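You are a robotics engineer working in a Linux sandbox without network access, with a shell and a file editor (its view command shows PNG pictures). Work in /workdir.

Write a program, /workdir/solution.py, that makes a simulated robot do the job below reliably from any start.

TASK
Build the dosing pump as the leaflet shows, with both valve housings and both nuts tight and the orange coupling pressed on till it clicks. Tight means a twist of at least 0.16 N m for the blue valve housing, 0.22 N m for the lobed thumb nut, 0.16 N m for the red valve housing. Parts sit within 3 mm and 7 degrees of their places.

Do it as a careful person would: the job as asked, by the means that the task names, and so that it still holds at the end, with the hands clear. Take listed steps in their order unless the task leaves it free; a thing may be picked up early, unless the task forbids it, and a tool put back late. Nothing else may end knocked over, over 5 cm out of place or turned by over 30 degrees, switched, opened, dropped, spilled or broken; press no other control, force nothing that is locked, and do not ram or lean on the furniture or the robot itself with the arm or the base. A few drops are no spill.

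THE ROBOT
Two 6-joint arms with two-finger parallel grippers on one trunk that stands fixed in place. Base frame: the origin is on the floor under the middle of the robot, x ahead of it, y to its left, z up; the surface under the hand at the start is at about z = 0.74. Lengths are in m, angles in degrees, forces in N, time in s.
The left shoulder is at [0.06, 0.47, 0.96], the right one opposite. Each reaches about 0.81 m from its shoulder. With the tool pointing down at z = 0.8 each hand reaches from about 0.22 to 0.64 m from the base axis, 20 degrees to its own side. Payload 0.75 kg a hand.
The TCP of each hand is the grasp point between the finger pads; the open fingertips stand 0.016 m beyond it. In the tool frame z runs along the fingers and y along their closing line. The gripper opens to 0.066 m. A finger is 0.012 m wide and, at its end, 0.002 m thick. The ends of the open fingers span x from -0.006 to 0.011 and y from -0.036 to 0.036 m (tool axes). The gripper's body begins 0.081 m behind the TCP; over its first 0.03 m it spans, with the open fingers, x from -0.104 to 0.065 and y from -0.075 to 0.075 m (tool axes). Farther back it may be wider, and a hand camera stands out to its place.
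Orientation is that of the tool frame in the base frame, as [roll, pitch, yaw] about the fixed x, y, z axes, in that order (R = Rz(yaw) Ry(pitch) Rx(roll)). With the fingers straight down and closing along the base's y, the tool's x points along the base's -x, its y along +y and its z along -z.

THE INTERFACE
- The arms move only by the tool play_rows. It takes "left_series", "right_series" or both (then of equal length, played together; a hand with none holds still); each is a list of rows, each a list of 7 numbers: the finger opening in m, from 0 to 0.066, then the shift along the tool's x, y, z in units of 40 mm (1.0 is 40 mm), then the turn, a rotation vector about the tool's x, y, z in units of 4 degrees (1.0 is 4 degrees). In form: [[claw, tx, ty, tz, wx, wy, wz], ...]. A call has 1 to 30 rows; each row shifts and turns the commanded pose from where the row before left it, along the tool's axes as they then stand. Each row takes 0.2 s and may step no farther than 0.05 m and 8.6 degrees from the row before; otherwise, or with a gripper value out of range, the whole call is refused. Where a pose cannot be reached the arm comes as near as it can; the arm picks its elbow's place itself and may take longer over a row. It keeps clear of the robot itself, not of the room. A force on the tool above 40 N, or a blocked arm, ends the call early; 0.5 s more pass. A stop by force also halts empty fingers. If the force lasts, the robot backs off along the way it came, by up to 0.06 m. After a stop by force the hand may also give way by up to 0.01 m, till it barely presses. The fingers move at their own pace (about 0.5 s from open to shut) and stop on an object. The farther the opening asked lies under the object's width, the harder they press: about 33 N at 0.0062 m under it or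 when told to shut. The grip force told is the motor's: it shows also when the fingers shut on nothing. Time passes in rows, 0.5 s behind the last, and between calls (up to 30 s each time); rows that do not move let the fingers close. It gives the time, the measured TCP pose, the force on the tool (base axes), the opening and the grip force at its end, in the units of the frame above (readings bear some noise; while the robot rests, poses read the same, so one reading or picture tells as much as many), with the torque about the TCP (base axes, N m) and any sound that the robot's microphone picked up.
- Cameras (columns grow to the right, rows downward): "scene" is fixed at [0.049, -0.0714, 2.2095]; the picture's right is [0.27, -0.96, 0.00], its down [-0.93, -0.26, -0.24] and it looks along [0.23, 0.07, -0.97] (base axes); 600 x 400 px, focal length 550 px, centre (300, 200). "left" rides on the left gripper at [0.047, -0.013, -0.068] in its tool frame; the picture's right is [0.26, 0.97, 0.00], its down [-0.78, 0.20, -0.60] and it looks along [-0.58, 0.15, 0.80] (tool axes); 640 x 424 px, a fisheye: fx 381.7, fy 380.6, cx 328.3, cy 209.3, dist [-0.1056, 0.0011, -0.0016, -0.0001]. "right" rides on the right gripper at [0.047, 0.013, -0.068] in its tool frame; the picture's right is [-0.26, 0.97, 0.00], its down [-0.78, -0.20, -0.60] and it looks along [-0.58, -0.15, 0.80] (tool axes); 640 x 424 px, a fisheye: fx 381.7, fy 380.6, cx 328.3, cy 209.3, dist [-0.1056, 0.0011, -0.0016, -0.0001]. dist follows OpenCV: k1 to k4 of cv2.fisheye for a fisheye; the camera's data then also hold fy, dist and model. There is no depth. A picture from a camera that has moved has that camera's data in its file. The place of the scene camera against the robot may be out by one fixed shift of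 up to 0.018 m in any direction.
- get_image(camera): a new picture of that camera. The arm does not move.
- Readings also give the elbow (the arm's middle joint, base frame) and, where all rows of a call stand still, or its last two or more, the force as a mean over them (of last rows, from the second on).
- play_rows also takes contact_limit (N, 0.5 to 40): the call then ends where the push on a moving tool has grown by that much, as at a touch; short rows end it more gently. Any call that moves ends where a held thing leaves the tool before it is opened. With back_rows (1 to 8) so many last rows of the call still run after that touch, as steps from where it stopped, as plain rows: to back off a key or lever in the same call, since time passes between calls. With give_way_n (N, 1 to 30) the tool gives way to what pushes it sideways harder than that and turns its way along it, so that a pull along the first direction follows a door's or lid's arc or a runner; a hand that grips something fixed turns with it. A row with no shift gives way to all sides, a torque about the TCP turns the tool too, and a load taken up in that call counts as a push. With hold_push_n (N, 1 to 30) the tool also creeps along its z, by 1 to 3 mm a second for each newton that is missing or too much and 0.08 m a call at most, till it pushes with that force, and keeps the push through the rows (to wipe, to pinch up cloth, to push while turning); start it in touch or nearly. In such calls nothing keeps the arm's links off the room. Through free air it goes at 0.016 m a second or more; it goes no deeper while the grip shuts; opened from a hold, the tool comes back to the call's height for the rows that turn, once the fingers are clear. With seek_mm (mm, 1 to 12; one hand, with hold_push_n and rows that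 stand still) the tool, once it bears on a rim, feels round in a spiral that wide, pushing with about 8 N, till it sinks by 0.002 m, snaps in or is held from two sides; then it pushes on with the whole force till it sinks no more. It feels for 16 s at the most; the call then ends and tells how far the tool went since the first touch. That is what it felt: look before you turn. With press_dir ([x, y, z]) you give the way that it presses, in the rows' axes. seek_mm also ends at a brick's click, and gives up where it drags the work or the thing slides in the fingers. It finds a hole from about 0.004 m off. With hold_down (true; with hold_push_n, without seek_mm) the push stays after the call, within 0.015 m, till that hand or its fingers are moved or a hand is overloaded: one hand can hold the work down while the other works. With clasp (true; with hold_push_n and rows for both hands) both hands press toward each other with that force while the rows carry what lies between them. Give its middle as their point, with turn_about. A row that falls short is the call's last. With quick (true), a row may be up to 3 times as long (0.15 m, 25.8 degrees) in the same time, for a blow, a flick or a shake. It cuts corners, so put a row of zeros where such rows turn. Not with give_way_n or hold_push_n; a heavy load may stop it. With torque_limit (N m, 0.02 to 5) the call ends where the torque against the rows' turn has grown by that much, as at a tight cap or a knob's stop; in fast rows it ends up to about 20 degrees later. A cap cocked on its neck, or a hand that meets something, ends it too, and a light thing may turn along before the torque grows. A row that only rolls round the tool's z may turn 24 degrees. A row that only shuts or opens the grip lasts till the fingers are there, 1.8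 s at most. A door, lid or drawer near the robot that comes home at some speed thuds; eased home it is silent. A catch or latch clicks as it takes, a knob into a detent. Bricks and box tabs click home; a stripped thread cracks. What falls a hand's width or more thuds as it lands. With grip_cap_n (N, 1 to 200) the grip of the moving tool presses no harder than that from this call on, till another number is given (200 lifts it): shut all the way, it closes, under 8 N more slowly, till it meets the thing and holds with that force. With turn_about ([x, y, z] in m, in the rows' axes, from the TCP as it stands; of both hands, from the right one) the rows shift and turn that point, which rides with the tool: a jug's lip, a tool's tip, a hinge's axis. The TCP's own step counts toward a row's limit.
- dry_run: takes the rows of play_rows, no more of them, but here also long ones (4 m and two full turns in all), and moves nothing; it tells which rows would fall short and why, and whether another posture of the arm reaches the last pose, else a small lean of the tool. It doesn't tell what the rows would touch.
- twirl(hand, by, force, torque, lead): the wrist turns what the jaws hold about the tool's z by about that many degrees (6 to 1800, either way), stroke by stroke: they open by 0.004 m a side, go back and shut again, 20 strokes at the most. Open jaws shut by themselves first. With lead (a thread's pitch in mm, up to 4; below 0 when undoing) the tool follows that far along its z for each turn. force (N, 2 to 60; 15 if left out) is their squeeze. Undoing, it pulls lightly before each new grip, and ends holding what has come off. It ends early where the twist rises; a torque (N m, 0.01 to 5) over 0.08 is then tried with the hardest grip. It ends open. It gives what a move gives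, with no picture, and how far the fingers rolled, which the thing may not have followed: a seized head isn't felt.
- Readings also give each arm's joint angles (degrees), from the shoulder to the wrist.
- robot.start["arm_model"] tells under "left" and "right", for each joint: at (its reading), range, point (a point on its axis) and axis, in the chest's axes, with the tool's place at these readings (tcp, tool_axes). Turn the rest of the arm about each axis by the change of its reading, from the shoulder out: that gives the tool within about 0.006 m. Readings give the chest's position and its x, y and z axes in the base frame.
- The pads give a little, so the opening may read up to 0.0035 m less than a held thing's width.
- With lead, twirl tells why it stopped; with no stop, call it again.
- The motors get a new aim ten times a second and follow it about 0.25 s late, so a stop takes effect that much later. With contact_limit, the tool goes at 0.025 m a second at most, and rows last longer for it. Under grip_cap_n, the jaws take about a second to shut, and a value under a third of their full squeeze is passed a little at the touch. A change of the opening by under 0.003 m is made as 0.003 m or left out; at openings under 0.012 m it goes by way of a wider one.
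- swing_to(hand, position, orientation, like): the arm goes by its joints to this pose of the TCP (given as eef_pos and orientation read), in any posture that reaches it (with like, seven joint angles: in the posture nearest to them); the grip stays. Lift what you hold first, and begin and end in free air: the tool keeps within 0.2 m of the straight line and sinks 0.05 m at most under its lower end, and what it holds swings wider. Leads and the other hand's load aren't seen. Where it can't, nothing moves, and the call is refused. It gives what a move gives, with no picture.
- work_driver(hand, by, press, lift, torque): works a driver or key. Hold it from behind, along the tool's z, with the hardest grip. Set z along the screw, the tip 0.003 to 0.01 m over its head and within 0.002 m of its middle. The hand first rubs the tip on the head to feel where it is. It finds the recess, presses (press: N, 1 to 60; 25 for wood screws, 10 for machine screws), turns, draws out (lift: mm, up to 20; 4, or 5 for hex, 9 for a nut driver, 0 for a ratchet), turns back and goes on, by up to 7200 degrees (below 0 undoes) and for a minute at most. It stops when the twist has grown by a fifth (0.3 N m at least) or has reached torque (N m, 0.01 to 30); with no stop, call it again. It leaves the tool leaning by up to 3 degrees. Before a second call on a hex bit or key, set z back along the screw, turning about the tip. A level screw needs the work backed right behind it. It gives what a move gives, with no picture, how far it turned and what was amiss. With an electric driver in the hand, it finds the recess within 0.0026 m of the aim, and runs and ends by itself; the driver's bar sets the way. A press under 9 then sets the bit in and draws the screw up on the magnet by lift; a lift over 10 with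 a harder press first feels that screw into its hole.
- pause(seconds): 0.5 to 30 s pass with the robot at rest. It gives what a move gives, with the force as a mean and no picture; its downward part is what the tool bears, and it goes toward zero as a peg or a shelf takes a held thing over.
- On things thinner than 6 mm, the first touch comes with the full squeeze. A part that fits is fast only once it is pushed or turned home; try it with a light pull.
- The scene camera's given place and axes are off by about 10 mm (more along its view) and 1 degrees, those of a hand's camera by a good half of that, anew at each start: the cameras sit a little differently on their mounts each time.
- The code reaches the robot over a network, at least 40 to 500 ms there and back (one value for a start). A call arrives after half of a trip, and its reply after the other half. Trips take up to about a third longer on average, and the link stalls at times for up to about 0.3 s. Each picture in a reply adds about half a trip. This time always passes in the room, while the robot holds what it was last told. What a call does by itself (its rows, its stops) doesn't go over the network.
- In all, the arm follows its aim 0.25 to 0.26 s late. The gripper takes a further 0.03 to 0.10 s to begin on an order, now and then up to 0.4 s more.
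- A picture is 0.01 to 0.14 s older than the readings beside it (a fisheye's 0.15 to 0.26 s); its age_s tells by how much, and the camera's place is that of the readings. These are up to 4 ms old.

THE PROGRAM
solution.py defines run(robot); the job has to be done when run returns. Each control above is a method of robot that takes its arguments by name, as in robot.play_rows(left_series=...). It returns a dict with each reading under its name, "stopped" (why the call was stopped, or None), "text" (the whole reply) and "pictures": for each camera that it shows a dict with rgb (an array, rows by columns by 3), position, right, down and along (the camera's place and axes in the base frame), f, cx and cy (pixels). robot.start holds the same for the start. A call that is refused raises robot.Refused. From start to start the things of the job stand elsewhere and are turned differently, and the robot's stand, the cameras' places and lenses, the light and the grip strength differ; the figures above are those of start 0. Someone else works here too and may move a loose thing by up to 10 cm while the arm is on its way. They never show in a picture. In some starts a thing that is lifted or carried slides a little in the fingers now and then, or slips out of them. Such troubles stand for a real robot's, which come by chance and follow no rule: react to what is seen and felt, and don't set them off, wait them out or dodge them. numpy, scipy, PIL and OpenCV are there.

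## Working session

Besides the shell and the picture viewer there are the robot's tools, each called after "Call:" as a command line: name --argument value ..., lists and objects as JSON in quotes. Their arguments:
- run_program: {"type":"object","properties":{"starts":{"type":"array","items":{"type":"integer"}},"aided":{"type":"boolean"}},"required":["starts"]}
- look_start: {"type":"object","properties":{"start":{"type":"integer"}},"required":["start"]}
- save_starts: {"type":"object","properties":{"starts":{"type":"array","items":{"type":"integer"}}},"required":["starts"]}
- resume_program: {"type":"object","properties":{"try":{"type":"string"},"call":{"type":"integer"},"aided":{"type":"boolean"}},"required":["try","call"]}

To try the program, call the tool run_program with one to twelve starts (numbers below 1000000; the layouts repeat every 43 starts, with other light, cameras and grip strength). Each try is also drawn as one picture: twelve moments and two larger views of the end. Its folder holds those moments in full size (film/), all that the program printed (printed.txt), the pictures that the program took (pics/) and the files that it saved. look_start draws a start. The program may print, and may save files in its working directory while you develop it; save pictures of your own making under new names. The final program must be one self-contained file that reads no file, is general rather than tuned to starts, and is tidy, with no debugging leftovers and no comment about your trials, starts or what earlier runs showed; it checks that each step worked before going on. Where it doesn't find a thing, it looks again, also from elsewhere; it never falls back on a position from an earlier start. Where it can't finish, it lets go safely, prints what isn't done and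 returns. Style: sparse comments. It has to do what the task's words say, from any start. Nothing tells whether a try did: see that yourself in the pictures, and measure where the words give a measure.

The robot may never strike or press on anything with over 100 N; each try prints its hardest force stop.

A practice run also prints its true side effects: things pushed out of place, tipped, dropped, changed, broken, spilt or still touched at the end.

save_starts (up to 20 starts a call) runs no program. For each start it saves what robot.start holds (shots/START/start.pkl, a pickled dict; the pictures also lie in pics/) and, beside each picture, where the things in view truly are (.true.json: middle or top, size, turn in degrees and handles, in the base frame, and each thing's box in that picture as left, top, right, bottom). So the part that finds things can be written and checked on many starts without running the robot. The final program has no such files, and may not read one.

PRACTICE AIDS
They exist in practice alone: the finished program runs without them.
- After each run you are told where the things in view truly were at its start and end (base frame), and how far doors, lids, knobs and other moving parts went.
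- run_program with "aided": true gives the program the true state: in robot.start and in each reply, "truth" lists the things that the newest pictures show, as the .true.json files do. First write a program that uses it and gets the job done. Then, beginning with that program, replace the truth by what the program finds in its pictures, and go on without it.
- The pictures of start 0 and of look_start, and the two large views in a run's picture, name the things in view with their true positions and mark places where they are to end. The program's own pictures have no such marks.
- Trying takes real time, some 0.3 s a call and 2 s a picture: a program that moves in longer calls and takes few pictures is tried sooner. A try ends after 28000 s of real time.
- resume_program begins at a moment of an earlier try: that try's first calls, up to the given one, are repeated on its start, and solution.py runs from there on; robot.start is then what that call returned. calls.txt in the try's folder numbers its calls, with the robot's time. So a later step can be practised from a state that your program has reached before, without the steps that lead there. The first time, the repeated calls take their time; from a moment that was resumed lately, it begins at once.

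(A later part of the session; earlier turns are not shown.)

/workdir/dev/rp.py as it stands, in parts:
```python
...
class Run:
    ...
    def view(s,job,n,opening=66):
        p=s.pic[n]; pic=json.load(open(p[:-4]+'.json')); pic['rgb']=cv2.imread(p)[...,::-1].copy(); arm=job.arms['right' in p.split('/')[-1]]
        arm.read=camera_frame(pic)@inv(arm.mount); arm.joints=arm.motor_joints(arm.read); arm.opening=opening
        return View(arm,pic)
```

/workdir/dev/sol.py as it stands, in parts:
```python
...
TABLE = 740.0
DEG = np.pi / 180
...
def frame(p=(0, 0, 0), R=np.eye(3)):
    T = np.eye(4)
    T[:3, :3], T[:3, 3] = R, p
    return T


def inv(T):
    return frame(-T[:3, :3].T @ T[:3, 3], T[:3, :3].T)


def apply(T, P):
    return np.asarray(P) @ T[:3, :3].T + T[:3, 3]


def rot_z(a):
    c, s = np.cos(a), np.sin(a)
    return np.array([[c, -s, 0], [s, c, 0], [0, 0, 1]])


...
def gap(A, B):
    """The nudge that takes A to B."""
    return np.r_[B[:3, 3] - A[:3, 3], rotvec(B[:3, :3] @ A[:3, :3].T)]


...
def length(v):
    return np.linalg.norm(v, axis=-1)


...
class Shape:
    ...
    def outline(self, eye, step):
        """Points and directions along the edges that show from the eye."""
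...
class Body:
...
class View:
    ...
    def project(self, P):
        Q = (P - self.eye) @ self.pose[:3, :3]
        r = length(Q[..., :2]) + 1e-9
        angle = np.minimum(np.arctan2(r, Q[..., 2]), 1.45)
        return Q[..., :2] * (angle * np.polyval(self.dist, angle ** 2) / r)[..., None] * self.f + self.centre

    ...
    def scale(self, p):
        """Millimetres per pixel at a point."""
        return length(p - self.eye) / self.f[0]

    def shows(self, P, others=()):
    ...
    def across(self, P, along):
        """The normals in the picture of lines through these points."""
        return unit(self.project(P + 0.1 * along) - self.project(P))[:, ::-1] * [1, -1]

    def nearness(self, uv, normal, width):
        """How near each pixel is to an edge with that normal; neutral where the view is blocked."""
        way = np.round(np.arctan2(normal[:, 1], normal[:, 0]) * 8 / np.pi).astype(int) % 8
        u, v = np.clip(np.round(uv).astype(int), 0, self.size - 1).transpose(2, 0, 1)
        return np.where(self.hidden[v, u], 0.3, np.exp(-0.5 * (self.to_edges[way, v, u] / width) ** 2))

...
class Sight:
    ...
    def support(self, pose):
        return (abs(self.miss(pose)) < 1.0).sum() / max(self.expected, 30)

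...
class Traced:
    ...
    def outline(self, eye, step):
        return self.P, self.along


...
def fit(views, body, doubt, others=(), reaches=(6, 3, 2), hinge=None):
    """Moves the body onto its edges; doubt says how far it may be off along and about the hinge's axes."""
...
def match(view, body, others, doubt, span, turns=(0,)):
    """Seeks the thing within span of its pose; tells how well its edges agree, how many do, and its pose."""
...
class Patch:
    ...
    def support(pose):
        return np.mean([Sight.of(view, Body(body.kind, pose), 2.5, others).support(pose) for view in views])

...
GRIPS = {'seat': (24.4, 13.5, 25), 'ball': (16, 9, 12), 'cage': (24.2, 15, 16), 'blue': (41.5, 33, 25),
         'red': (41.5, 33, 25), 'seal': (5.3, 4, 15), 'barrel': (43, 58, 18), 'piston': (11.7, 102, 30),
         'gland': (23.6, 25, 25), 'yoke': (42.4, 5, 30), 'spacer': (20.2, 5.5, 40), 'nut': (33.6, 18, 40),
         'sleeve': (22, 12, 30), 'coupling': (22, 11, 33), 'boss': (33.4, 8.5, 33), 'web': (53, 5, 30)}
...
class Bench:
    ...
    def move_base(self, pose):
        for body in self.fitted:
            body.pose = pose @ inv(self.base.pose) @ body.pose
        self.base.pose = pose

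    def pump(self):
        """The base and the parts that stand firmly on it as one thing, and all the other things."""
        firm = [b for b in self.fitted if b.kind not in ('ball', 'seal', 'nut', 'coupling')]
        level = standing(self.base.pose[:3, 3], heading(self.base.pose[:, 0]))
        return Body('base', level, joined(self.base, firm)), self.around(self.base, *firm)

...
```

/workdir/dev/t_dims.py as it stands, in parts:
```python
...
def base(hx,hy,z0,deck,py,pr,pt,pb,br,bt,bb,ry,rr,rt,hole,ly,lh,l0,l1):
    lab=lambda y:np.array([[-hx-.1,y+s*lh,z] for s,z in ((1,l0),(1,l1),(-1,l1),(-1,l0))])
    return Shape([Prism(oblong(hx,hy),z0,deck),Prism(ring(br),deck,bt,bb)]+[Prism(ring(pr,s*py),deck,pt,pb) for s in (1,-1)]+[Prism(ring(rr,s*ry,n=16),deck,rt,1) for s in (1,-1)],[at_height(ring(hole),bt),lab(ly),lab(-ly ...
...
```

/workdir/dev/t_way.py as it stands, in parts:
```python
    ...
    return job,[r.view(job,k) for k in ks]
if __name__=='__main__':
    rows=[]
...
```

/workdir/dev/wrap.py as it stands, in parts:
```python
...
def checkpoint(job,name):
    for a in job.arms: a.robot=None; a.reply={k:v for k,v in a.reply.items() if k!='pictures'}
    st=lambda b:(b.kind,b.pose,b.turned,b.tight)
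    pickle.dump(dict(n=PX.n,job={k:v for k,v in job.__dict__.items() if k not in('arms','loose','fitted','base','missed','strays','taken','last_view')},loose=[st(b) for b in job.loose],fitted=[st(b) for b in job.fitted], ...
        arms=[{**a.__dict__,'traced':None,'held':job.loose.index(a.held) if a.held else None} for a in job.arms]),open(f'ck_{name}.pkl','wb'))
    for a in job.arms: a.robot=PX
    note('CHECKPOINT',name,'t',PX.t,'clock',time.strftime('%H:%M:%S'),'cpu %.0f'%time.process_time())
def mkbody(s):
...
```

View /workdir/runs/062_start230/o_0655_base.jpg

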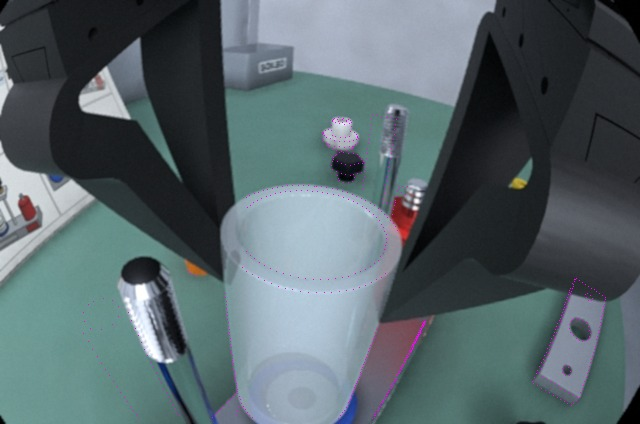

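```bash
cd /workdir/dev; cat > t_jump.py <<'E'
from rp import *
import re
def cases(name):
    r=Run(name); out=[]; pose=None; ck=None; held=None; kind=None; op=66
    for l in r.log:
        n=int(l[:4])
        if 'CHECKPOINT' in l: pose=r.job(n).base.pose
        m=re.match(r'\s*\d+ (?:MOVE|RELAY) (\w+)',l)
        if m: kind=m[1]
        m=re.match(r'\s*\d+\s+hold ([\d.]+) .* foot \[(.*?)\]',l)
        if m: held=(n,kind,np.array(m[2].split(),float),float(m[1]))
        if 'DRAG' in l or 'found base' in l: pose=None
        m=re.match(r'\s*(\d+)\s+base support ([\d.]+) n (\d+) \[(.*?)\] z (\S+) yaw (\S+)',l)
        if m and pose is not None:
            s,c,g=float(m[2]),int(m[3]),np.array(m[4].split(),float)
            new=frame(np.r_[pose[:2,3]+g[:2],TABLE+float(m[5])],rot_z(float(m[6])*DEG))
            out.append(dict(n=n,before=pose,after=new,s=s,c=c,g=g,held=held if held and held[0]==n else None,kind=kind,ok=s>=0.42+12/(c+1)))
            if out[-1]['ok']: pose=new
    return r,out
def setup(r,c):
    job=r.job(c['n']-1); job.move_base(c['before']); job.loose=[]
    op=GRIPS[c['kind']][0]+9 if c['kind'] else 66
    if c['held']:
        job.loose=[Body(c['held'][1],frame(c['held'][2],c['before'][:3,:3]))]; op=c['held'][3]
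    return job,r.view(job,c['n'],op)
def favour(view,body,others,stay,pose):
    P,along=body.shape.outline(apply(inv(stay),view.eye),3*view.scale(body.middle))
    def edges(pose):
        Q = apply(pose, P)
        uv, normal = view.project(Q), view.across(Q, along @ pose[:3, :3].T)
        return uv, normal, view.shows(Q, others), view.nearness(uv[None], normal, 1.5)[0]
    (uv, normal, seen, near), (uv1, _, seen1, near1) = edges(stay), edges(pose)
    telling = seen & seen1 & (abs(((uv1 - uv) * normal).sum(1)) > 2.5)
    return (near1 - near)[telling].sum() / (telling.sum() + 20),telling.sum()
if __name__=='__main__':
  for name in sys.argv[1:]:
    r,cs=cases(name)
    good=[c['after'][:2,3] for c in cs if c['ok'] and c['c']>500]; ref=np.median(good,0)
    for c in cs:
        if c['ok'] and (length(c['g'][:2])>2.8 or length(c['after'][:2,3]-ref)>4):
            job,v=setup(r,c); pump,others=job.pump()
            s,k,pose=match(v,pump,others,np.array([3,3,.8,.002,.002,.02]),11,np.arange(-3,4)*1.3*DEG)
            p=Body('base',pump.pose,pump.shape); si=fit([v],p,np.array([1,1,.8,.002,.002,.01]),others,(6,4,2.5))[0]
            print(name[4:],c['n'],c['kind'],bool(c['held']),'before',(c['before'][:2,3]-ref).round(1),'log',c['g'][:2],c['s'],c['c'],'| now',gap(pump.pose,pose)[:2].round(1),'%.2f'%s,k,'stay',gap(pump.pose,p.pose)[:2].round(1),'%.2f'%si.support(p.pose),'favour %.2f %d'%favour(v,pump,others,p.pose,pose),flush=True)
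E
(python3 t_jump.py $(cd ../runs; ls -d 060_*) > /tmp/j1.txt 2>&1 &) ; python3 t_jump.py $(cd ../runs; ls -d 062_*) > /tmp/j2.txt 2>&1; sleep 20; cat /tmp/j1.txt /tmp/j2.txt | cut -c1-190
```

```text
start110 99 coupling False before [28.8 12.6] log [-0.8  0.2] 0.72 948 | now [-0.8  0.3] 0.71 971 stay [-0.7  0.3] 0.72 favour 0.00 0
start110 1057 nut False before [2.8 0.2] log [-0.8  5.6] 0.64 95 | now [-1.1 -0.3] 0.33 135 stay [-1.  -0.4] 0.29 favour 0.00 0
start110 1074 nut False before [2.  5.8] log [ 0.5 -6.1] 0.73 923 | now [ 0.2 -6. ] 0.72 962 stay [ 0.7 -0.1] 0.39 favour 0.51 624
start113 236 cage True before [3.6 0.9] log [ 0.8 -0.8] 0.72 889 | now [ 0.9 -0.9] 0.72 885 stay [ 0.7 -0.7] 0.73 favour 0.00 0
start113 253 cage False before [4.4 0.1] log [-0.1  0.3] 0.7 988 | now [0.  0.1] 0.70 885 stay [0.  0.1] 0.70 favour 0.00 0
start113 280 blue True before [3.8 0.1] log [ 0.8 -0.1] 0.78 799 | now [ 1.1 -0.1] 0.78 807 stay [0.9 0.2] 0.79 favour 0.00 0
start113 299 blue False before [4.6 0. ] log [-0.5  0.5] 0.72 709 | now [-0.2 -0.4] 0.55 615 stay [-0.2 -0.2] 0.53 favour 0.00 0
start113 304 blue False before [4.1 0.5] log [-0.1 -1. ] 0.59 712 | now [ 0.3 -2.8] 0.48 581 stay [-0.1 -1. ] 0.44 favour 0.01 178
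start114 47 None False before [ 14.6 -13.8] log [-0.5  0.6] 0.73 751 | now [-0.7  0.6] 0.72 757 stay [-0.5  0.6] 0.72 favour 0.00 0
start114 1284 nut False before [-2.8  2.6] log [-3.9 -0.2] 0.65 1016 | now [-3.7 -0.3] 0.58 1022 stay [-1.2 -0.2] 0.35 favour 0.39 543
start114 1302 nut False before [-6.7  2.4] log [-0.1 -0.8] 0.71 945 | now [ 0.1 -0.7] 0.62 971 stay [ 0.2 -0.5] 0.60 favour 0.00 0
start114 1305 nut False before [-6.8  1.6] log [-0.9  0.1] 0.88 158 | now [-0.5  0. ] 0.47 266 stay [-0.5  0.1] 0.42 favour 0.00 0
start114 1322 nut False before [-7.7  1.7] log [0.4 0.1] 0.83 136 | now [0.6 0.1] 0.35 191 stay [ 0.6 -0.1] 0.34 favour 0.00 0
start114 1326 nut False before [-7.   1.8] log [ 0.8 -0.2] 0.57 777 | now [ 0.8 -0.1] 0.63 597 stay [ 0.8 -0.1] 0.61 favour 0.00 0
start114 1340 sleeve True before [-6.2  1.6] log [-0. -1.] 0.53 582 | now [ 0. -1.] 0.52 584 stay [-0.1 -0.1] 0.49 favour -0.05 5
start114 1349 sleeve False before [-6.2  0.6] log [0.4 0.4] 0.6 765 | now [ 0.4 -0.1] 0.56 687 stay [ 0.4 -0. ] 0.55 favour 0.00 0
start114 1353 sleeve False before [-5.9  1. ] log [-0.8  0.1] 0.58 764 | now [-0.8  0.1] 0.51 778 stay [-0.7  0.5] 0.49 favour 0.00 0
start114 1370 coupling True before [-6.7  1.1] log [ 0.6 -1. ] 0.78 464 | now [ 0.6 -0.9] 0.78 464 stay [ 0.6 -0.7] 0.78 favour 0.00 0
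start114 1383 coupling False before [-6.1  0.1] log [0.1 0.7] 0.85 217 | now [-0.1  0.4] 0.64 264 stay [-0.   0.6] 0.65 favour 0.00 0
start114 1388 coupling False before [-6.   0.8] log [-0.5  0.3] 0.5 604 | now [-0.3  0.2] 0.47 664 stay [-0.3  0.5] 0.43 favour 0.00 0
start114 1403 coupling False before [-6.5  1.1] log [0.4 0.3] 0.67 558 | now [0.6 0.4] 0.52 646 stay [0.2 0.4] 0.41 favour 0.00 0
start136 84 piston False before [ 30.3 -17.6] log [-1.   0.5] 0.75 867 | now [-1.   0.5] 0.70 880 stay [-0.8  0.4] 0.70 favour 0.00 0
start160 187 ball True before [ 3.2 -2.7] log [-0.8  4.2] 0.74 868 | now [-0.7  4.2] 0.74 870 stay [-0.5  0.6] 0.60 favour 0.24 343
start160 275 cage True before [2.6 1.2] log [-0.5 -4.5] 0.8 386 | now [-0.4 -4.3] 0.80 346 stay [-0.4 -0.4] 0.73 favour 0.22 26
start160 1171 nut False before [-3.8 -0.3] log [-1.3  0.2] 0.68 685 | now [-1.   0.2] 0.55 734 stay [-1.   0.2] 0.54 favour 0.00 0
start160 1184 nut False before [-5.1 -0.1] log [-0.3  0.1] 0.74 683 | now [-0.   0.2] 0.59 704 stay [0.  0.1] 0.59 favour 0.00 0
start160 1218 nut False before [-5.4 -0. ] log [1.2 0. ] 0.62 938 | now [1.4 0.1] 0.55 953 stay [1.3 0.2] 0.54 favour 0.00 0
start160 1221 nut False before [-4.2 -0. ] log [-0.4 -0.1] 0.78 672 | now [-0.1 -0. ] 0.69 694 stay [-0.2  0.2] 0.67 favour 0.00 0
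start160 1277 nut False before [-4.6 -0.1] log [-0.2 -0.1] 0.79 673 | now [ 0.1 -0.1] 0.67 682 stay [-0.  0.] 0.56 favour 0.00 0
start160 1334 nut False before [-4.8 -0.2] log [ 0.3 -0.3] 0.63 766 | now [ 0.5 -0.3] 0.51 818 stay [ 0.4 -0.2] 0.52 favour 0.00 0
start160 1337 nut False before [-4.5 -0.5] log [-1.1  0. ] 0.77 617 | now [-0.7  0. ] 0.59 644 stay [-0.6  0. ] 0.60 favour 0.00 0
start160 1352 nut False before [-5.6 -0.5] log [0.4 0.9] 0.77 428 | now [0.8 1.1] 0.56 451 stay [0.6 0.4] 0.55 favour 0.00 0
start160 1356 nut False before [-5.   0.4] log [ 0.5 -0.5] 0.63 826 | now [0.8 0.2] 0.62 588 stay [ 0.6 -0.4] 0.59 favour 0.00 0
start160 1372 sleeve True before [-4.5 -0.1] log [ 0.3 -0.4] 0.71 365 | now [ 0.4 -0.5] 0.70 361 stay [-0.1 -0.4] 0.61 favour 0.00 0
start160 1383 sleeve False before [-4.2 -0.5] log [-0.4  0.5] 0.57 508 | now [-0.4  0.4] 0.55 438 stay [-0.4  0.3] 0.53 favour 0.00 0
start160 1401 coupling True before [-4.6 -0.1] log [ 0.4 -0.7] 0.62 994 | now [ 0.4 -0.7] 0.61 997 stay [ 0.4 -0.2] 0.61 favour 0.00 0
start160 1412 coupling False before [-4.2 -0.8] log [ 0.  -0.1] 0.66 1004 | now [ 0.  -0.2] 0.62 1055 stay [0.  0.2] 0.60 favour 0.00 0
start160 1431 coupling False before [-3.9 -0.4] log [-0.5 -0.1] 0.62 925 | now [-0.2 -0.4] 0.57 981 stay [-0.2  0. ] 0.56 favour 0.00 0
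start176 208 cage True before [1.2 1.4] log [1.9 1.3] 0.56 512 | now [1.9 1.4] 0.56 505 stay [1.2 0. ] 0.47 favour 0.00 129
start182 310 blue True before [-2.3  1.7] log [ 3.3 -1.1] 0.7 1028 | now [ 3.5 -1.2] 0.70 1033 stay [ 0.7 -0.8] 0.32 favour 0.46 717
start190 89 seat True before [ 2.  -0.9] log [-0.8  2.9] 0.8 574 | now [-0.7  2.9] 0.80 573 stay [-0.6  0.5] 0.57 favour 0.33 287
start190 181 cage True before [1.8 2.3] log [-0.9 -3.3] 0.61 630 | now [-0.8 -2.3] 0.61 660 stay [-0.8 -1.6] 0.56 favour 0.00 0
start217 906 nut False before [ 0.8 -1.2] log [-0.1  5.7] 0.85 105 | now [-0.   0.2] 0.36 165 stay [-0.   0.2] 0.36 favour 0.00 0
start217 917 nut False before [0.7 4.5] log [-0.4 -4.1] 0.58 87 | now [ 1.5 -3.6] 0.15 165 stay [ 0.4 -0.7] 0.20 favour 0.06 213
start217 936 nut False before [ 0.5 -0.8] log [0.1 9.5] 0.86 54 | now [0.2 0.1] 0.26 127 stay [0.2 0.1] 0.27 favour 0.00 0
start217 953 nut False before [0.6 8.7] log [-3.4  9.6] 0.67 55 | now [-3.2 -1.7] 0.11 107 stay [-1.2 -1.4] 0.17 favour 0.00 100
start217 972 nut False before [-2.8 18.3] log [ -1.2 -11.3] 0.71 1042 | now [ -1.2 -11.3] 0.71 1026 stay [-0.1 -0.2] 0.40 favour 0.56 643
start217 986 nut False before [-4.  7.] log [-0.2  1. ] 0.65 904 | now [-0.2  0.9] 0.57 912 stay [-0.2  0.8] 0.56 favour 0.00 0
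start217 993 nut False before [-4.2  8. ] log [0.1 0.1] 0.65 873 | now [0.1 0. ] 0.58 896 stay [0.1 0. ] 0.58 favour 0.00 0
start217 1001 nut False before [-4.1  8.1] log [ 0.  -0.1] 0.63 911 | now [-0.  -0.1] 0.57 909 stay [-0.  -0.1] 0.56 favour 0.00 0
start217 1010 nut False before [-4.1  8. ] log [0.  0.2] 0.63 902 | now [0.  0.2] 0.56 922 stay [0.  0.1] 0.57 favour 0.00 0
start217 1018 nut False before [-4.1  8.2] log [0.5 0. ] 0.72 611 | now [ 0.5 -0. ] 0.61 634 stay [ 0.4 -0. ] 0.60 favour 0.00 0
start217 1037 nut True before [-3.6  8.2] log [-0.5 -0.9] 0.65 459 | now [-0.3 -1. ] 0.58 438 stay [-0.5 -0.8] 0.57 favour 0.00 0
start217 1048 nut False before [-4.1  7.3] log [-0.4 -0.5] 0.78 278 | now [-0.3 -0.5] 0.44 316 stay [-0.3 -0.5] 0.44 favour 0.00 0
start217 1052 nut False before [-4.5  6.8] log [-0.4  0.4] 0.71 974 | now [-0.4  0.4] 0.60 1013 stay [-0.4  0.3] 0.59 favour 0.00 0
start217 1065 nut False before [-4.9  7.2] log [-0.  -0.2] 0.63 1096 | now [-0.1 -0.3] 0.54 1122 stay [-0.1 -0.2] 0.55 favour 0.00 0
start217 1079 nut False before [-4.9  7. ] log [-0.2  0.6] 0.62 1093 | now [-0.2  0.2] 0.53 1168 stay [-0.2  0.2] 0.54 favour 0.00 0
start217 1090 nut False before [-5.1  7.6] log [-0.  -0.3] 0.71 1076 | now [-0.1 -0.4] 0.60 1111 stay [-0.1 -0.3] 0.60 favour 0.00 0
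start217 1100 nut False before [-5.1  7.3] log [0.5 0.1] 0.71 1098 | now [0.4 0.1] 0.60 1119 stay [0.4 0. ] 0.60 favour 0.00 0
start217 1113 nut False before [-4.6  7.4] log [-0.1 -0.1] 0.62 1162 | now [-0.2 -0.1] 0.54 1190 stay [-0.1 -0.1] 0.54 favour 0.00 0
start217 1122 nut False before [-4.7  7.3] log [-0.3  0.2] 0.68 1068 | now [-0.3  0.2] 0.59 1110 stay [-0.2 -0.1] 0.59 favour 0.00 0
start217 1134 nut False before [-5.   7.5] log [ 0.1 -0.1] 0.65 1161 | now [ 0.1 -0.1] 0.56 1186 stay [ 0.1 -0.1] 0.56 favour 0.00 0
start217 1143 nut False before [-4.9  7.4] log [-0.2  0.1] 0.67 1093 | now [-0.1 -0.3] 0.58 1186 stay [-0.1 -0.3] 0.58 favour 0.00 0
start217 1155 nut False before [-5.1  7.5] log [ 0.2 -0.4] 0.62 1132 | now [ 0.2 -0.4] 0.55 1179 stay [ 0.2 -0.4] 0.55 favour 0.00 0
start217 1189 nut False before [-4.9  7.1] log [ 1.1 -0.1] 0.75 610 | now [ 1.1 -0.2] 0.63 618 stay [1.1 0. ] 0.65 favour 0.00 0
start217 1194 nut False before [-3.8  7. ] log [-0.1  1.1] 0.7 625 | now [-0.1  1. ] 0.57 642 stay [-0.2  0.9] 0.58 favour 0.00 0
start217 1212 nut False before [-3.9  8.1] log [ 0.1 -0. ] 0.61 841 | now [ 0.  -0.1] 0.53 882 stay [ 0.  -0.1] 0.54 favour 0.00 0
start217 1228 nut False before [-3.8  8.1] log [0.  0.1] 0.63 824 | now [-0.  0.] 0.54 835 stay [-0.  0.] 0.53 favour 0.00 0
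start217 1245 nut False before [-3.8  8.2] log [-0.  -0.2] 0.65 821 | now [-0.1 -0.2] 0.56 839 stay [-0.1 -0.2] 0.56 favour 0.00 0
start217 1311 nut False before [-3.8  8. ] log [0.2 0.2] 0.56 797 | now [0.1 0.2] 0.49 815 stay [0.1 0.2] 0.48 favour 0.00 0
start217 1341 nut False before [-3.6  8.2] log [-0.3 -0.2] 0.66 526 | now [-0.4 -0.2] 0.53 567 stay [-0.3 -0.3] 0.49 favour 0.00 0
start217 1346 nut False before [-3.9  8. ] log [-0.9 -0.8] 0.63 1079 | now [-0.9 -0.6] 0.55 1123 stay [-0.8 -0.6] 0.55 favour 0.00 0
start217 1359 nut False before [-4.8  7.2] log [-0.1 -0.1] 0.66 940 | now [-0.2 -0.2] 0.57 970 stay [-0.   0.1] 0.57 favour 0.00 0
start217 1377 sleeve True before [-5.   7.1] log [1.4 0.4] 0.71 457 | now [1.4 0.4] 0.72 450 stay [1.1 0.2] 0.72 favour 0.00 0
start217 1388 sleeve False before [-3.6  7.5] log [ 0.1 -0.1] 0.67 732 | now [0.2 0.1] 0.61 660 stay [0.1 0.1] 0.60 favour 0.00 0
start217 1392 sleeve False before [-3.5  7.4] log [-0.1 -0.2] 0.75 674 | now [-0.1 -0.2] 0.63 696 stay [-0.  -0.2] 0.64 favour 0.00 0
start217 1409 coupling True before [-3.6  7.2] log [ 0.  -0.1] 0.77 649 | now [-0.  -0.2] 0.76 650 stay [-0.2 -0. ] 0.75 favour 0.00 0
start217 1422 coupling False before [-3.6  7.1] log [0.1 0.3] 0.83 584 | now [0.1 0.2] 0.73 647 stay [0.1 0.1] 0.73 favour 0.00 0
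start217 1425 coupling False before [-3.5  7.4] log [-0.2 -0.5] 0.79 581 | now [-0.1 -0.3] 0.69 657 stay [-0.1 -0.3] 0.69 favour 0.00 0
start217 1440 coupling False before [-3.7  6.9] log [ 0.  -0.2] 0.82 500 | now [0.1 0. ] 0.67 633 stay [0.1 0. ] 0.67 favour 0.00 0
start220 755 barrel True before [-1.9  0. ] log [  1.3 -11.2] 0.62 213 | now [-0.1  0.5] 0.54 171 stay [-0.1  0.3] 0.55 favour -0.04 1
start220 770 barrel False before [ -0.6 -11.2] log [-1.5 10.2] 0.68 515 | now [-1.3 10.5] 0.52 595 stay [ 0.3 -0.1] 0.33 favour 0.34 303
start220 978 nut False before [-2.5 -1.1] log [-1. -1.] 0.84 160 | now [-1.3 -1.1] 0.38 216 stay [-0.9 -0.9] 0.40 favour 0.00 0
start220 982 nut False before [-3.5 -2.1] log [-0.3 -0. ] 0.64 913 | now [-0.2  0. ] 0.60 936 stay [-0.2  0.4] 0.59 favour 0.00 0
start220 994 nut False before [-3.8 -2.1] log [-0.3  0.3] 0.58 932 | now [-0.2  0.3] 0.53 950 stay [-0.2  0.2] 0.51 favour 0.00 0
start220 1009 nut False before [-4.1 -1.8] log [0.3 0. ] 0.58 972 | now [0.4 0. ] 0.52 974 stay [0.3 0. ] 0.53 favour 0.00 0
start220 1022 nut False before [-3.8 -1.8] log [-0.  -0.1] 0.6 990 | now [ 0.  -0.1] 0.53 1007 stay [ 0.  -0.1] 0.53 favour 0.00 0
start220 1046 nut False before [-3.5 -1.8] log [-0.2 -0.2] 0.6 944 | now [-0.2 -0.1] 0.53 961 stay [-0.2 -0.1] 0.54 favour 0.00 0
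start220 1059 nut False before [-3.7 -2. ] log [ 0.2 -0.4] 0.61 954 | now [ 0.2 -0.3] 0.55 965 stay [0.2 0.1] 0.55 favour 0.00 0
start220 1067 nut False before [-3.5 -2.4] log [ 0.1 -0.2] 0.74 912 | now [ 0.1 -0. ] 0.67 934 stay [0.1 0.3] 0.65 favour 0.00 0
start220 1083 nut True before [-3.4 -2.6] log [-1.   0.9] 0.67 236 | now [-0.8  1.3] 0.70 223 stay [-0.7  0.9] 0.69 favour 0.00 0
start220 1093 nut False before [-4.4 -1.7] log [ 0.4 -0.5] 0.73 568 | now [ 0.4 -0.3] 0.60 607 stay [ 0.3 -0.3] 0.61 favour 0.00 0
start220 1096 nut False before [-4.  -2.2] log [-0.8  0.5] 0.91 86 | now [-0.7  0.5] 0.43 116 stay [-0.8  0.5] 0.44 favour 0.00 0
start220 1107 nut False before [-4.8 -1.7] log [-0.5 -0.4] 0.76 247 | now [-0.5 -0.3] 0.66 281 stay [-0.4 -0.2] 0.64 favour 0.00 0
start220 1116 nut False before [-5.3 -2.1] log [ 0.2 -0. ] 0.79 242 | now [0.2 0.2] 0.69 273 stay [0.2 0.2] 0.70 favour 0.00 0
start220 1128 nut False before [-5.1 -2.1] log [-0.1  1.3] 0.85 201 | now [-0.1  1.4] 0.69 243 stay [-0.   0.7] 0.63 favour -0.04 8
start220 1134 nut False before [-5.2 -0.8] log [ 0.1 -1.4] 0.76 216 | now [ 0.1 -1.3] 0.67 251 stay [ 0.2 -0.6] 0.64 favour 0.09 7
start220 1142 nut False before [-5.1 -2.2] log [-0.1  0.7] 0.82 201 | now [-0.1  0.7] 0.61 231 stay [-0.1  0.5] 0.62 favour 0.00 0
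start220 1150 nut False before [-5.2 -1.5] log [0.1 0. ] 0.82 210 | now [0.1 0.3] 0.65 236 stay [ 0.2 -0. ] 0.65 favour 0.00 0
start220 1164 nut False before [-5.1 -1.5] log [-0.3 -0.6] 0.9 174 | now [-0.4 -0.4] 0.68 193 stay [-0.2 -0.2] 0.67 favour 0.00 0
start220 1173 nut False before [-5.4 -2.1] log [0.2 1.1] 0.79 184 | now [0.2 1.1] 0.60 205 stay [0.2 0.8] 0.60 favour 0.00 0
start220 1183 nut False before [-5.2 -1. ] log [-0.1 -0.4] 0.75 236 | now [-0.1 -0.3] 0.59 256 stay [-0.1 -0.3] 0.61 favour 0.00 0
start220 1190 nut False before [-5.3 -1.4] log [-0.1  0.1] 0.77 242 | now [-0.1  0.2] 0.59 259 stay [-0.1 -0.2] 0.56 favour 0.05 18
start220 1204 nut False before [-5.4 -1.3] log [-0.1  0.2] 0.8 219 | now [-0.1  0.2] 0.61 237 stay [-0.1  0. ] 0.60 favour 0.00 0
start220 1210 nut False before [-5.5 -1.1] log [ 0.  -0.5] 0.76 213 | now [ 0.  -0.5] 0.62 229 stay [ 0.1 -0.4] 0.59 favour 0.00 0
start220 1217 nut False before [-5.5 -1.6] log [-0.1 -0. ] 0.78 219 | now [-0.1 -0.1] 0.59 228 stay [-0.1 -0.1] 0.59 favour 0.00 0
start220 1226 nut False before [-5.6 -1.6] log [-0.1  0.4] 0.78 216 | now [-0.1  0.4] 0.64 228 stay [-0.   0.3] 0.62 favour 0.00 0
start220 1234 nut False before [-5.7 -1.2] log [-0.  -0.4] 0.79 209 | now [ 0.1 -0.3] 0.59 222 stay [ 0.1 -0.3] 0.60 favour 0.00 0
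start220 1242 nut False before [-5.7 -1.6] log [0.1 0.2] 0.77 230 | now [0.2 0.3] 0.61 242 stay [ 0.2 -0. ] 0.60 favour 0.00 0
start220 1250 nut False before [-5.6 -1.4] log [-0.2  0.1] 0.74 214 | now [-0.2  0.2] 0.58 226 stay [-0.1 -0.1] 0.55 favour 0.00 0
start220 1257 nut False before [-5.8 -1.3] log [-0.1  0. ] 0.75 226 | now [-0.   0.1] 0.57 234 stay [-0.  -0.1] 0.55 favour 0.00 0
start220 1264 nut False before [-5.9 -1.3] log [0.4 0.1] 0.8 210 | now [0.5 0.2] 0.60 231 stay [0.5 0.1] 0.62 favour 0.00 0
start220 1271 nut False before [-5.5 -1.2] log [-0.2 -0.4] 0.76 207 | now [-0.1 -0.3] 0.56 219 stay [-0.  -0.2] 0.56 favour 0.00 0
start220 1282 nut False before [-5.7 -1.6] log [-0.2 -0.2] 0.69 223 | now [-0.2  0.7] 0.54 232 stay [-0.1 -0.1] 0.53 favour 0.02 24
start220 1291 nut False before [-5.9 -1.8] log [0.  0.2] 0.7 219 | now [0.2 0.8] 0.55 242 stay [0.2 0.5] 0.56 favour 0.00 0
start220 1324 nut False before [-5.9 -1.6] log [ 1.1 -0.1] 0.61 604 | now [1.2 0.1] 0.52 656 stay [1.  0.1] 0.52 favour 0.00 0
start220 1327 nut False before [-4.8 -1.7] log [-1.2 -0.2] 0.68 912 | now [-0.9 -0.5] 0.60 935 stay [-0.8 -0.1] 0.60 favour 0.00 0
start220 1414 nut False before [-6.  -1.9] log [-1.8 -0.9] 0.57 953 | now [-1.3 -0.8] 0.51 1031 stay [-0.8 -0.8] 0.50 favour 0.09 21
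start220 1424 nut False before [-7.8 -2.8] log [ 0.2 -0.4] 0.63 792 | now [0.4 0.7] 0.56 819 stay [0.3 0.3] 0.56 favour 0.00 0
start220 1431 nut False before [-7.6 -3.2] log [0.9 2. ] 0.64 380 | now [1.  2.2] 0.48 418 stay [0.3 1.8] 0.41 favour 0.00 0
start220 1453 nut False before [-6.7 -1.2] log [0.1 0. ] 0.71 688 | now [0.3 0.2] 0.64 711 stay [0.3 0.1] 0.61 favour 0.00 0
start220 1472 sleeve True before [-6.4 -1. ] log [-0.4 -1.1] 0.66 496 | now [-0.5 -1.1] 0.67 493 stay [-0.2 -0.8] 0.67 favour 0.00 0
start220 1482 sleeve False before [-6.8 -2.1] log [-0.2  0.3] 0.63 701 | now [-0.4  0.1] 0.59 623 stay [-0.4  0.1] 0.61 favour 0.00 0
start220 1501 coupling True before [-7.1 -1.8] log [0.8 0.9] 0.66 185 | now [0.8 0.9] 0.65 186 stay [0.2 0.2] 0.65 favour 0.00 0
start220 1519 coupling False before [-6.3 -0.9] log [-0.5 -0.8] 0.68 402 | now [-0.5 -0.9] 0.58 456 stay [-0.2 -0.6] 0.59 favour 0.00 0
start220 1544 coupling False before [-6.8 -1.7] log [-0.  -0.1] 0.65 489 | now [-0.1 -0.2] 0.57 559 stay [-0.  -0.1] 0.57 favour 0.00 0
start220 1547 coupling False before [-6.8 -1.8] log [ 0.4 -0. ] 0.67 409 | now [0.4 0.2] 0.58 471 stay [ 0.2 -0.1] 0.57 favour 0.00 0
start220 1569 coupling False before [-6.4 -1.8] log [-0.2 -0.1] 0.69 463 | now [-0.1 -0.1] 0.56 528 stay [-0.  -0.1] 0.57 favour 0.00 0
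start220 1572 coupling False before [-6.6 -1.9] log [ 0.  -0.1] 0.72 436 | now [-0.2  0.1] 0.62 493 stay [ 0.  -0.1] 0.56 favour 0.00 0
start220 1588 coupling False before [-6.6 -2. ] log [-0.3 -0.1] 0.69 479 | now [-0.4  0. ] 0.61 549 stay [-0.1  0. ] 0.57 favour 0.00 0
start220 1591 coupling False before [-6.9 -2.1] log [-0.2  0. ] 0.7 458 | now [-0.2  0.1] 0.59 518 stay [-0.1  0.1] 0.59 favour 0.00 0
start220 1610 coupling False before [-7.1 -2.1] log [-0.  -0.2] 0.69 450 | now [0.2 0.2] 0.57 509 stay [ 0.1 -0.1] 0.56 favour 0.00 0
start220 1613 coupling False before [-7.1 -2.3] log [ 0.4 -0.2] 0.71 480 | now [ 0.3 -0.1] 0.56 545 stay [ 0.3 -0.1] 0.56 favour 0.00 0
start220 1633 coupling False before [-6.7 -2.5] log [-0.   0.2] 0.65 383 | now [-0.   0.5] 0.57 459 stay [-0.   0.4] 0.57 favour 0.00 0
start223 49 None False before [11.2  8. ] log [-0.6  0. ] 0.74 836 | now [-0.9 -0. ] 0.73 823 stay [-0.5 -0. ] 0.72 favour 0.00 0
start224 60 seat True before [5.5 1.2] log [1.6 1.2] 0.57 193 | now [1.4 2.5] 0.57 168 stay [0.1 0.8] 0.48 favour -0.24 143
start224 73 seat False before [7.1 2.4] log [-1.8 -0.8] 0.69 421 | now [-1.9 -0.9] 0.76 304 stay [-1.5  0.4] 0.70 favour 0.00 84
start224 90 seat True before [5.3 1.6] log [0.2 0.2] 0.74 990 | now [0.4 0.3] 0.74 884 stay [0.4 0.2] 0.75 favour 0.00 0
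start224 102 seat False before [5.5 1.8] log [-0.3 -0.6] 0.7 1005 | now [ 0.4 -1.7] 0.72 834 stay [ 0.1 -0.2] 0.69 favour 0.01 70
start224 108 seat False before [5.3 1.2] log [-0.3  0.3] 0.73 1144 | now [-0.3  0.1] 0.70 585 stay [-0.2  0.5] 0.70 favour 0.00 0
start224 111 seat False before [5.  1.5] log [ 0.6 -0.5] 0.74 707 | now [ 0.8 -0.6] 0.73 689 stay [ 0.2 -0.6] 0.70 favour 0.00 0
start224 129 ball True before [5.6 1. ] log [0.9 1.1] 0.55 369 | now [0.8 1. ] 0.54 371 stay [0.3 0.7] 0.52 favour 0.00 0
start224 144 ball False before [6.5 2.1] log [-1.2  1.3] 0.66 348 | now [-1.3  1.2] 0.64 395 stay [-0.8  0.1] 0.65 favour -0.05 135
start224 192 ball True before [5.3 3.4] log [-0.3 -2.9] 0.74 359 | now [-0.2 -3. ] 0.74 357 stay [-0.1 -0.3] 0.65 favour 0.27 134
start224 202 ball False before [5.  0.5] log [0.4 0.7] 0.74 464 | now [0.4 0. ] 0.70 520 stay [0.4 0.1] 0.71 favour 0.00 0
start224 218 cage True before [5.5 1.1] log [-0.4  0.1] 0.72 556 | now [-0.4  0.1] 0.71 559 stay [-0.4  0.1] 0.71 favour 0.00 0
start224 234 cage False before [5.1 1.2] log [-0.1  0. ] 0.71 705 | now [-0.1  0. ] 0.64 581 stay [-0.1  0. ] 0.64 favour 0.00 0
start224 253 cage True before [5.  1.2] log [ 0.5 -0.5] 0.74 693 | now [ 0.5 -0.5] 0.74 697 stay [ 0.5 -0.5] 0.75 favour 0.00 0
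start224 269 cage False before [5.5 0.7] log [ 0.2 -0.2] 0.7 857 | now [ 0.2 -0.1] 0.69 760 stay [ 0.2 -0.1] 0.69 favour 0.00 0
start224 290 blue True before [5.7 0.5] log [-0.3  1.1] 0.77 599 | now [-0.3  1.3] 0.77 594 stay [-0.2  0.9] 0.76 favour 0.00 0
start224 312 blue False before [5.4 1.6] log [-0.4  0. ] 0.71 729 | now [-0.  -1.6] 0.58 682 stay [-0.1 -0.3] 0.57 favour 0.00 0
start224 319 blue False before [5.  1.6] log [ 0.3 -1.3] 0.75 469 | now [ 0.5 -3. ] 0.50 374 stay [ 0.3 -0.3] 0.45 favour 0.10 198
start224 330 blue False before [5.3 0.3] log [0.4 0.4] 0.75 396 | now [0.5 0.2] 0.33 260 stay [0.5 0.2] 0.33 favour 0.00 0
start224 342 blue False before [5.7 0.7] log [-0.7 -0. ] 0.77 432 | now [-0.7 -1.4] 0.35 313 stay [-0.7 -0.2] 0.35 favour 0.03 244
start224 350 blue False before [5.  0.7] log [-0.1  0.1] 0.77 411 | now [-0.  -0.3] 0.36 265 stay [-0.  -0.3] 0.36 favour 0.00 0
start224 360 blue False before [4.9 0.8] log [-0.3 -0.5] 0.75 457 | now [-0.1 -0.8] 0.36 305 stay [-0.2 -0.8] 0.37 favour 0.00 0
start224 372 blue False before [4.6 0.3] log [0.1 0.3] 0.69 506 | now [ 0.3 -4.2] 0.39 329 stay [ 0.1 -0.1] 0.38 favour -0.05 378
start224 384 blue False before [4.7 0.6] log [0.  0.1] 0.76 524 | now [ 0.2 -0.3] 0.41 365 stay [ 0.1 -0.3] 0.41 favour 0.00 0
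start224 397 blue False before [4.7 0.7] log [-0.2 -0.2] 0.76 458 | now [-0.1 -0.6] 0.36 321 stay [-0.1 -0.4] 0.34 favour 0.00 0
start224 410 blue False before [4.5 0.5] log [0.  0.2] 0.76 525 | now [-0.1 -6.8] 0.41 334 stay [ 0.3 -0.3] 0.37 favour -0.01 360
start224 425 blue False before [4.5 0.7] log [ 0.  -0.3] 0.73 525 | now [ 0.  -0.2] 0.40 373 stay [ 0.  -0.4] 0.37 favour 0.00 0
start224 438 blue False before [4.5 0.4] log [-0.3 -0.2] 0.77 484 | now [-0.1 -0.5] 0.42 345 stay [-0.1 -0.5] 0.41 favour 0.00 0
start226 105 barrel False before [ 19.2 -11.1] log [-1.   0.1] 0.75 1088 | now [-1.   0.1] 0.75 1077 stay [-0.8  0.1] 0.76 favour 0.00 0
start226 278 ball True before [3.6 1.3] log [0.3 0.9] 0.71 779 | now [0.3 0.9] 0.71 778 stay [0.2 0.8] 0.71 favour 0.00 0
start226 295 ball False before [3.9 2.2] log [0.3 0.2] 0.79 788 | now [0.2 0.1] 0.76 843 stay [0.2 0.1] 0.76 favour 0.00 0
start226 301 ball False before [4.1 2.3] log [ 0.1 -0.2] 0.77 596 | now [ 0.  -0.3] 0.61 474 stay [ 0.  -0.3] 0.61 favour 0.00 0
start226 307 ball False before [4.2 2.1] log [-0.  -0.8] 0.74 624 | now [-0.6 -0.8] 0.45 484 stay [-0.5 -0.8] 0.47 favour 0.00 0
start226 322 cage True before [4.2 1.3] log [-0.2 -1.6] 0.72 492 | now [-0.2 -1.6] 0.73 493 stay [-0.1 -0.4] 0.72 favour 0.07 88
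start226 357 cage True before [3.2 1.5] log [0.5 0.8] 0.78 746 | now [0.6 0.8] 0.78 748 stay [0.7 0.7] 0.77 favour 0.00 0
start226 372 cage False before [3.7 2.3] log [-0.2 -0.2] 0.75 824 | now [-0.2 -0.1] 0.70 698 stay [ 0.  -0.1] 0.69 favour 0.00 0
start226 390 blue True before [3.6 2.1] log [ 0.7 -1.4] 0.69 890 | now [ 0.7 -1.4] 0.69 894 stay [ 0.4 -1.2] 0.65 favour 0.00 0
start226 446 blue False before [3.6 1.5] log [ 0.2 -0.1] 0.62 688 | now [ 0.3 -0.4] 0.38 507 stay [ 0.3 -0.4] 0.38 favour 0.00 0
start226 587 red False before [2.8 1.7] log [1.1 0. ] 0.79 950 | now [ 1. -0.] 0.69 838 stay [1.1 0. ] 0.69 favour 0.00 0
start227 681 barrel True before [-0.7  0.6] log [ 1.5 -3.2] 0.56 293 | now [ 1.5 -3.3] 0.55 299 stay [ 0.1 -0.2] 0.48 favour -0.10 47
start227 1064 nut False before [-3.1 -1.5] log [-1.4  1.2] 0.58 905 | now [-1.3  1.1] 0.48 968 stay [-1.1  0.8] 0.48 favour 0.00 0
start227 1072 nut False before [-4.5 -0.3] log [-1.7  0.3] 0.61 934 | now [-1.5  0.1] 0.50 994 stay [-1.3  0.1] 0.48 favour 0.00 0
start227 1086 nut False before [-6.2  0. ] log [-0.3 -0.4] 0.57 877 | now [-0.2 -0.7] 0.49 932 stay [-0.2 -0.5] 0.48 favour 0.00 0
start227 1100 nut False before [-6.5 -0.4] log [-0.  -0.4] 0.58 772 | now [-0.1  0.1] 0.49 848 stay [-0.1  0.1] 0.49 favour 0.00 0
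start227 1109 nut False before [-6.5 -0.8] log [-0.2  0.5] 0.61 888 | now [-0.2  0.4] 0.49 920 stay [-0.1  0.4] 0.50 favour 0.00 0
start227 1138 nut False before [-6.7 -0.3] log [0.7 1. ] 0.67 348 | now [0.7 1. ] 0.46 395 stay [0.4 0.2] 0.46 favour -0.01 12
start227 1141 nut False before [-6.   0.7] log [-0.5 -0.9] 0.66 990 | now [-0.4 -1.3] 0.58 1011 stay [-0.5 -0.8] 0.55 favour 0.00 0
start227 1194 nut False before [-6.5 -0.2] log [-0.4 -0.5] 0.64 1081 | now [-0.3 -0.5] 0.55 1110 stay [-0.3 -0.4] 0.56 favour 0.00 0
start227 1219 nut False before [-6.9 -0.7] log [0.3 0.1] 0.68 543 | now [0.5 0.2] 0.52 566 stay [0.3 0. ] 0.53 favour 0.00 0
start227 1222 nut False before [-6.6 -0.6] log [-0.6 -0.3] 0.69 736 | now [-0.4 -0.4] 0.53 775 stay [-0.4 -0.3] 0.54 favour 0.00 0
start227 1236 nut False before [-7.2 -0.9] log [-0.1  0.7] 0.68 629 | now [0.  0.6] 0.54 663 stay [ 0.  -0.1] 0.52 favour 0.00 0
start227 1253 sleeve True before [-7.2 -0.4] log [ 1.  -0.7] 0.8 251 | now [ 1.  -0.8] 0.81 256 stay [ 0.8 -0.5] 0.79 favour 0.00 0
start227 1265 sleeve False before [-6.2 -1.1] log [-0.5  0. ] 0.75 544 | now [-0.5 -0.3] 0.76 493 stay [-0.5 -0.3] 0.77 favour 0.00 0
start227 1281 coupling True before [-6.7 -1.1] log [ 0.3 -0.3] 0.62 719 | now [ 0.4 -0.6] 0.62 687 stay [ 0.3 -0.2] 0.64 favour 0.00 0
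start227 1293 coupling False before [-6.4 -1.4] log [0.1 0.1] 0.66 542 | now [-0.   0.4] 0.57 607 stay [-0.   0.3] 0.58 favour 0.00 0
start227 1296 coupling False before [-6.3 -1.3] log [0.2 0.4] 0.71 627 | now [ 0.  -0.1] 0.62 693 stay [ 0. -0.] 0.63 favour 0.00 0
start227 1313 coupling False before [-6.1 -0.9] log [-0.1  0.4] 0.67 622 | now [-0.1 -0.1] 0.57 738 stay [-0.1 -0.1] 0.56 favour 0.00 0
start229 684 barrel True before [-1.8  0.3] log [ 1.1 -6.5] 0.71 113 | now [ 1.1 -6.6] 0.69 121 stay [-0.   0.6] 0.64 favour 0.09 32
start229 702 barrel False before [-0.7 -6.2] log [-1.1  7.9] 0.63 656 | now [-0.8  5.6] 0.61 762 stay [0.5 0.4] 0.51 favour 0.24 165
start230 655 barrel True before [1.  1.1] log [-0.2  8. ] 0.53 305 | now [-1.2  7.6] 0.51 318 stay [ 0.1 -0.1] 0.39 favour -0.17 192
start230 676 barrel True before [0.8 9.1] log [  0.1 -12.1] 0.59 351 | now [-0.7  1.5] 0.54 317 stay [-0.1  0.5] 0.51 favour 0.00 0
start230 694 barrel False before [ 0.9 -3. ] log [0.1 4. ] 0.79 1181 | now [-0.   4.1] 0.77 1215 stay [1.1 1.1] 0.48 favour 0.44 546
start231 665 barrel True before [-1.6 -0.3] log [ 3.4 -0.9] 0.68 457 | now [ 3.3 -1.9] 0.67 470 stay [ 0.7 -0.2] 0.51 favour 0.32 83
```

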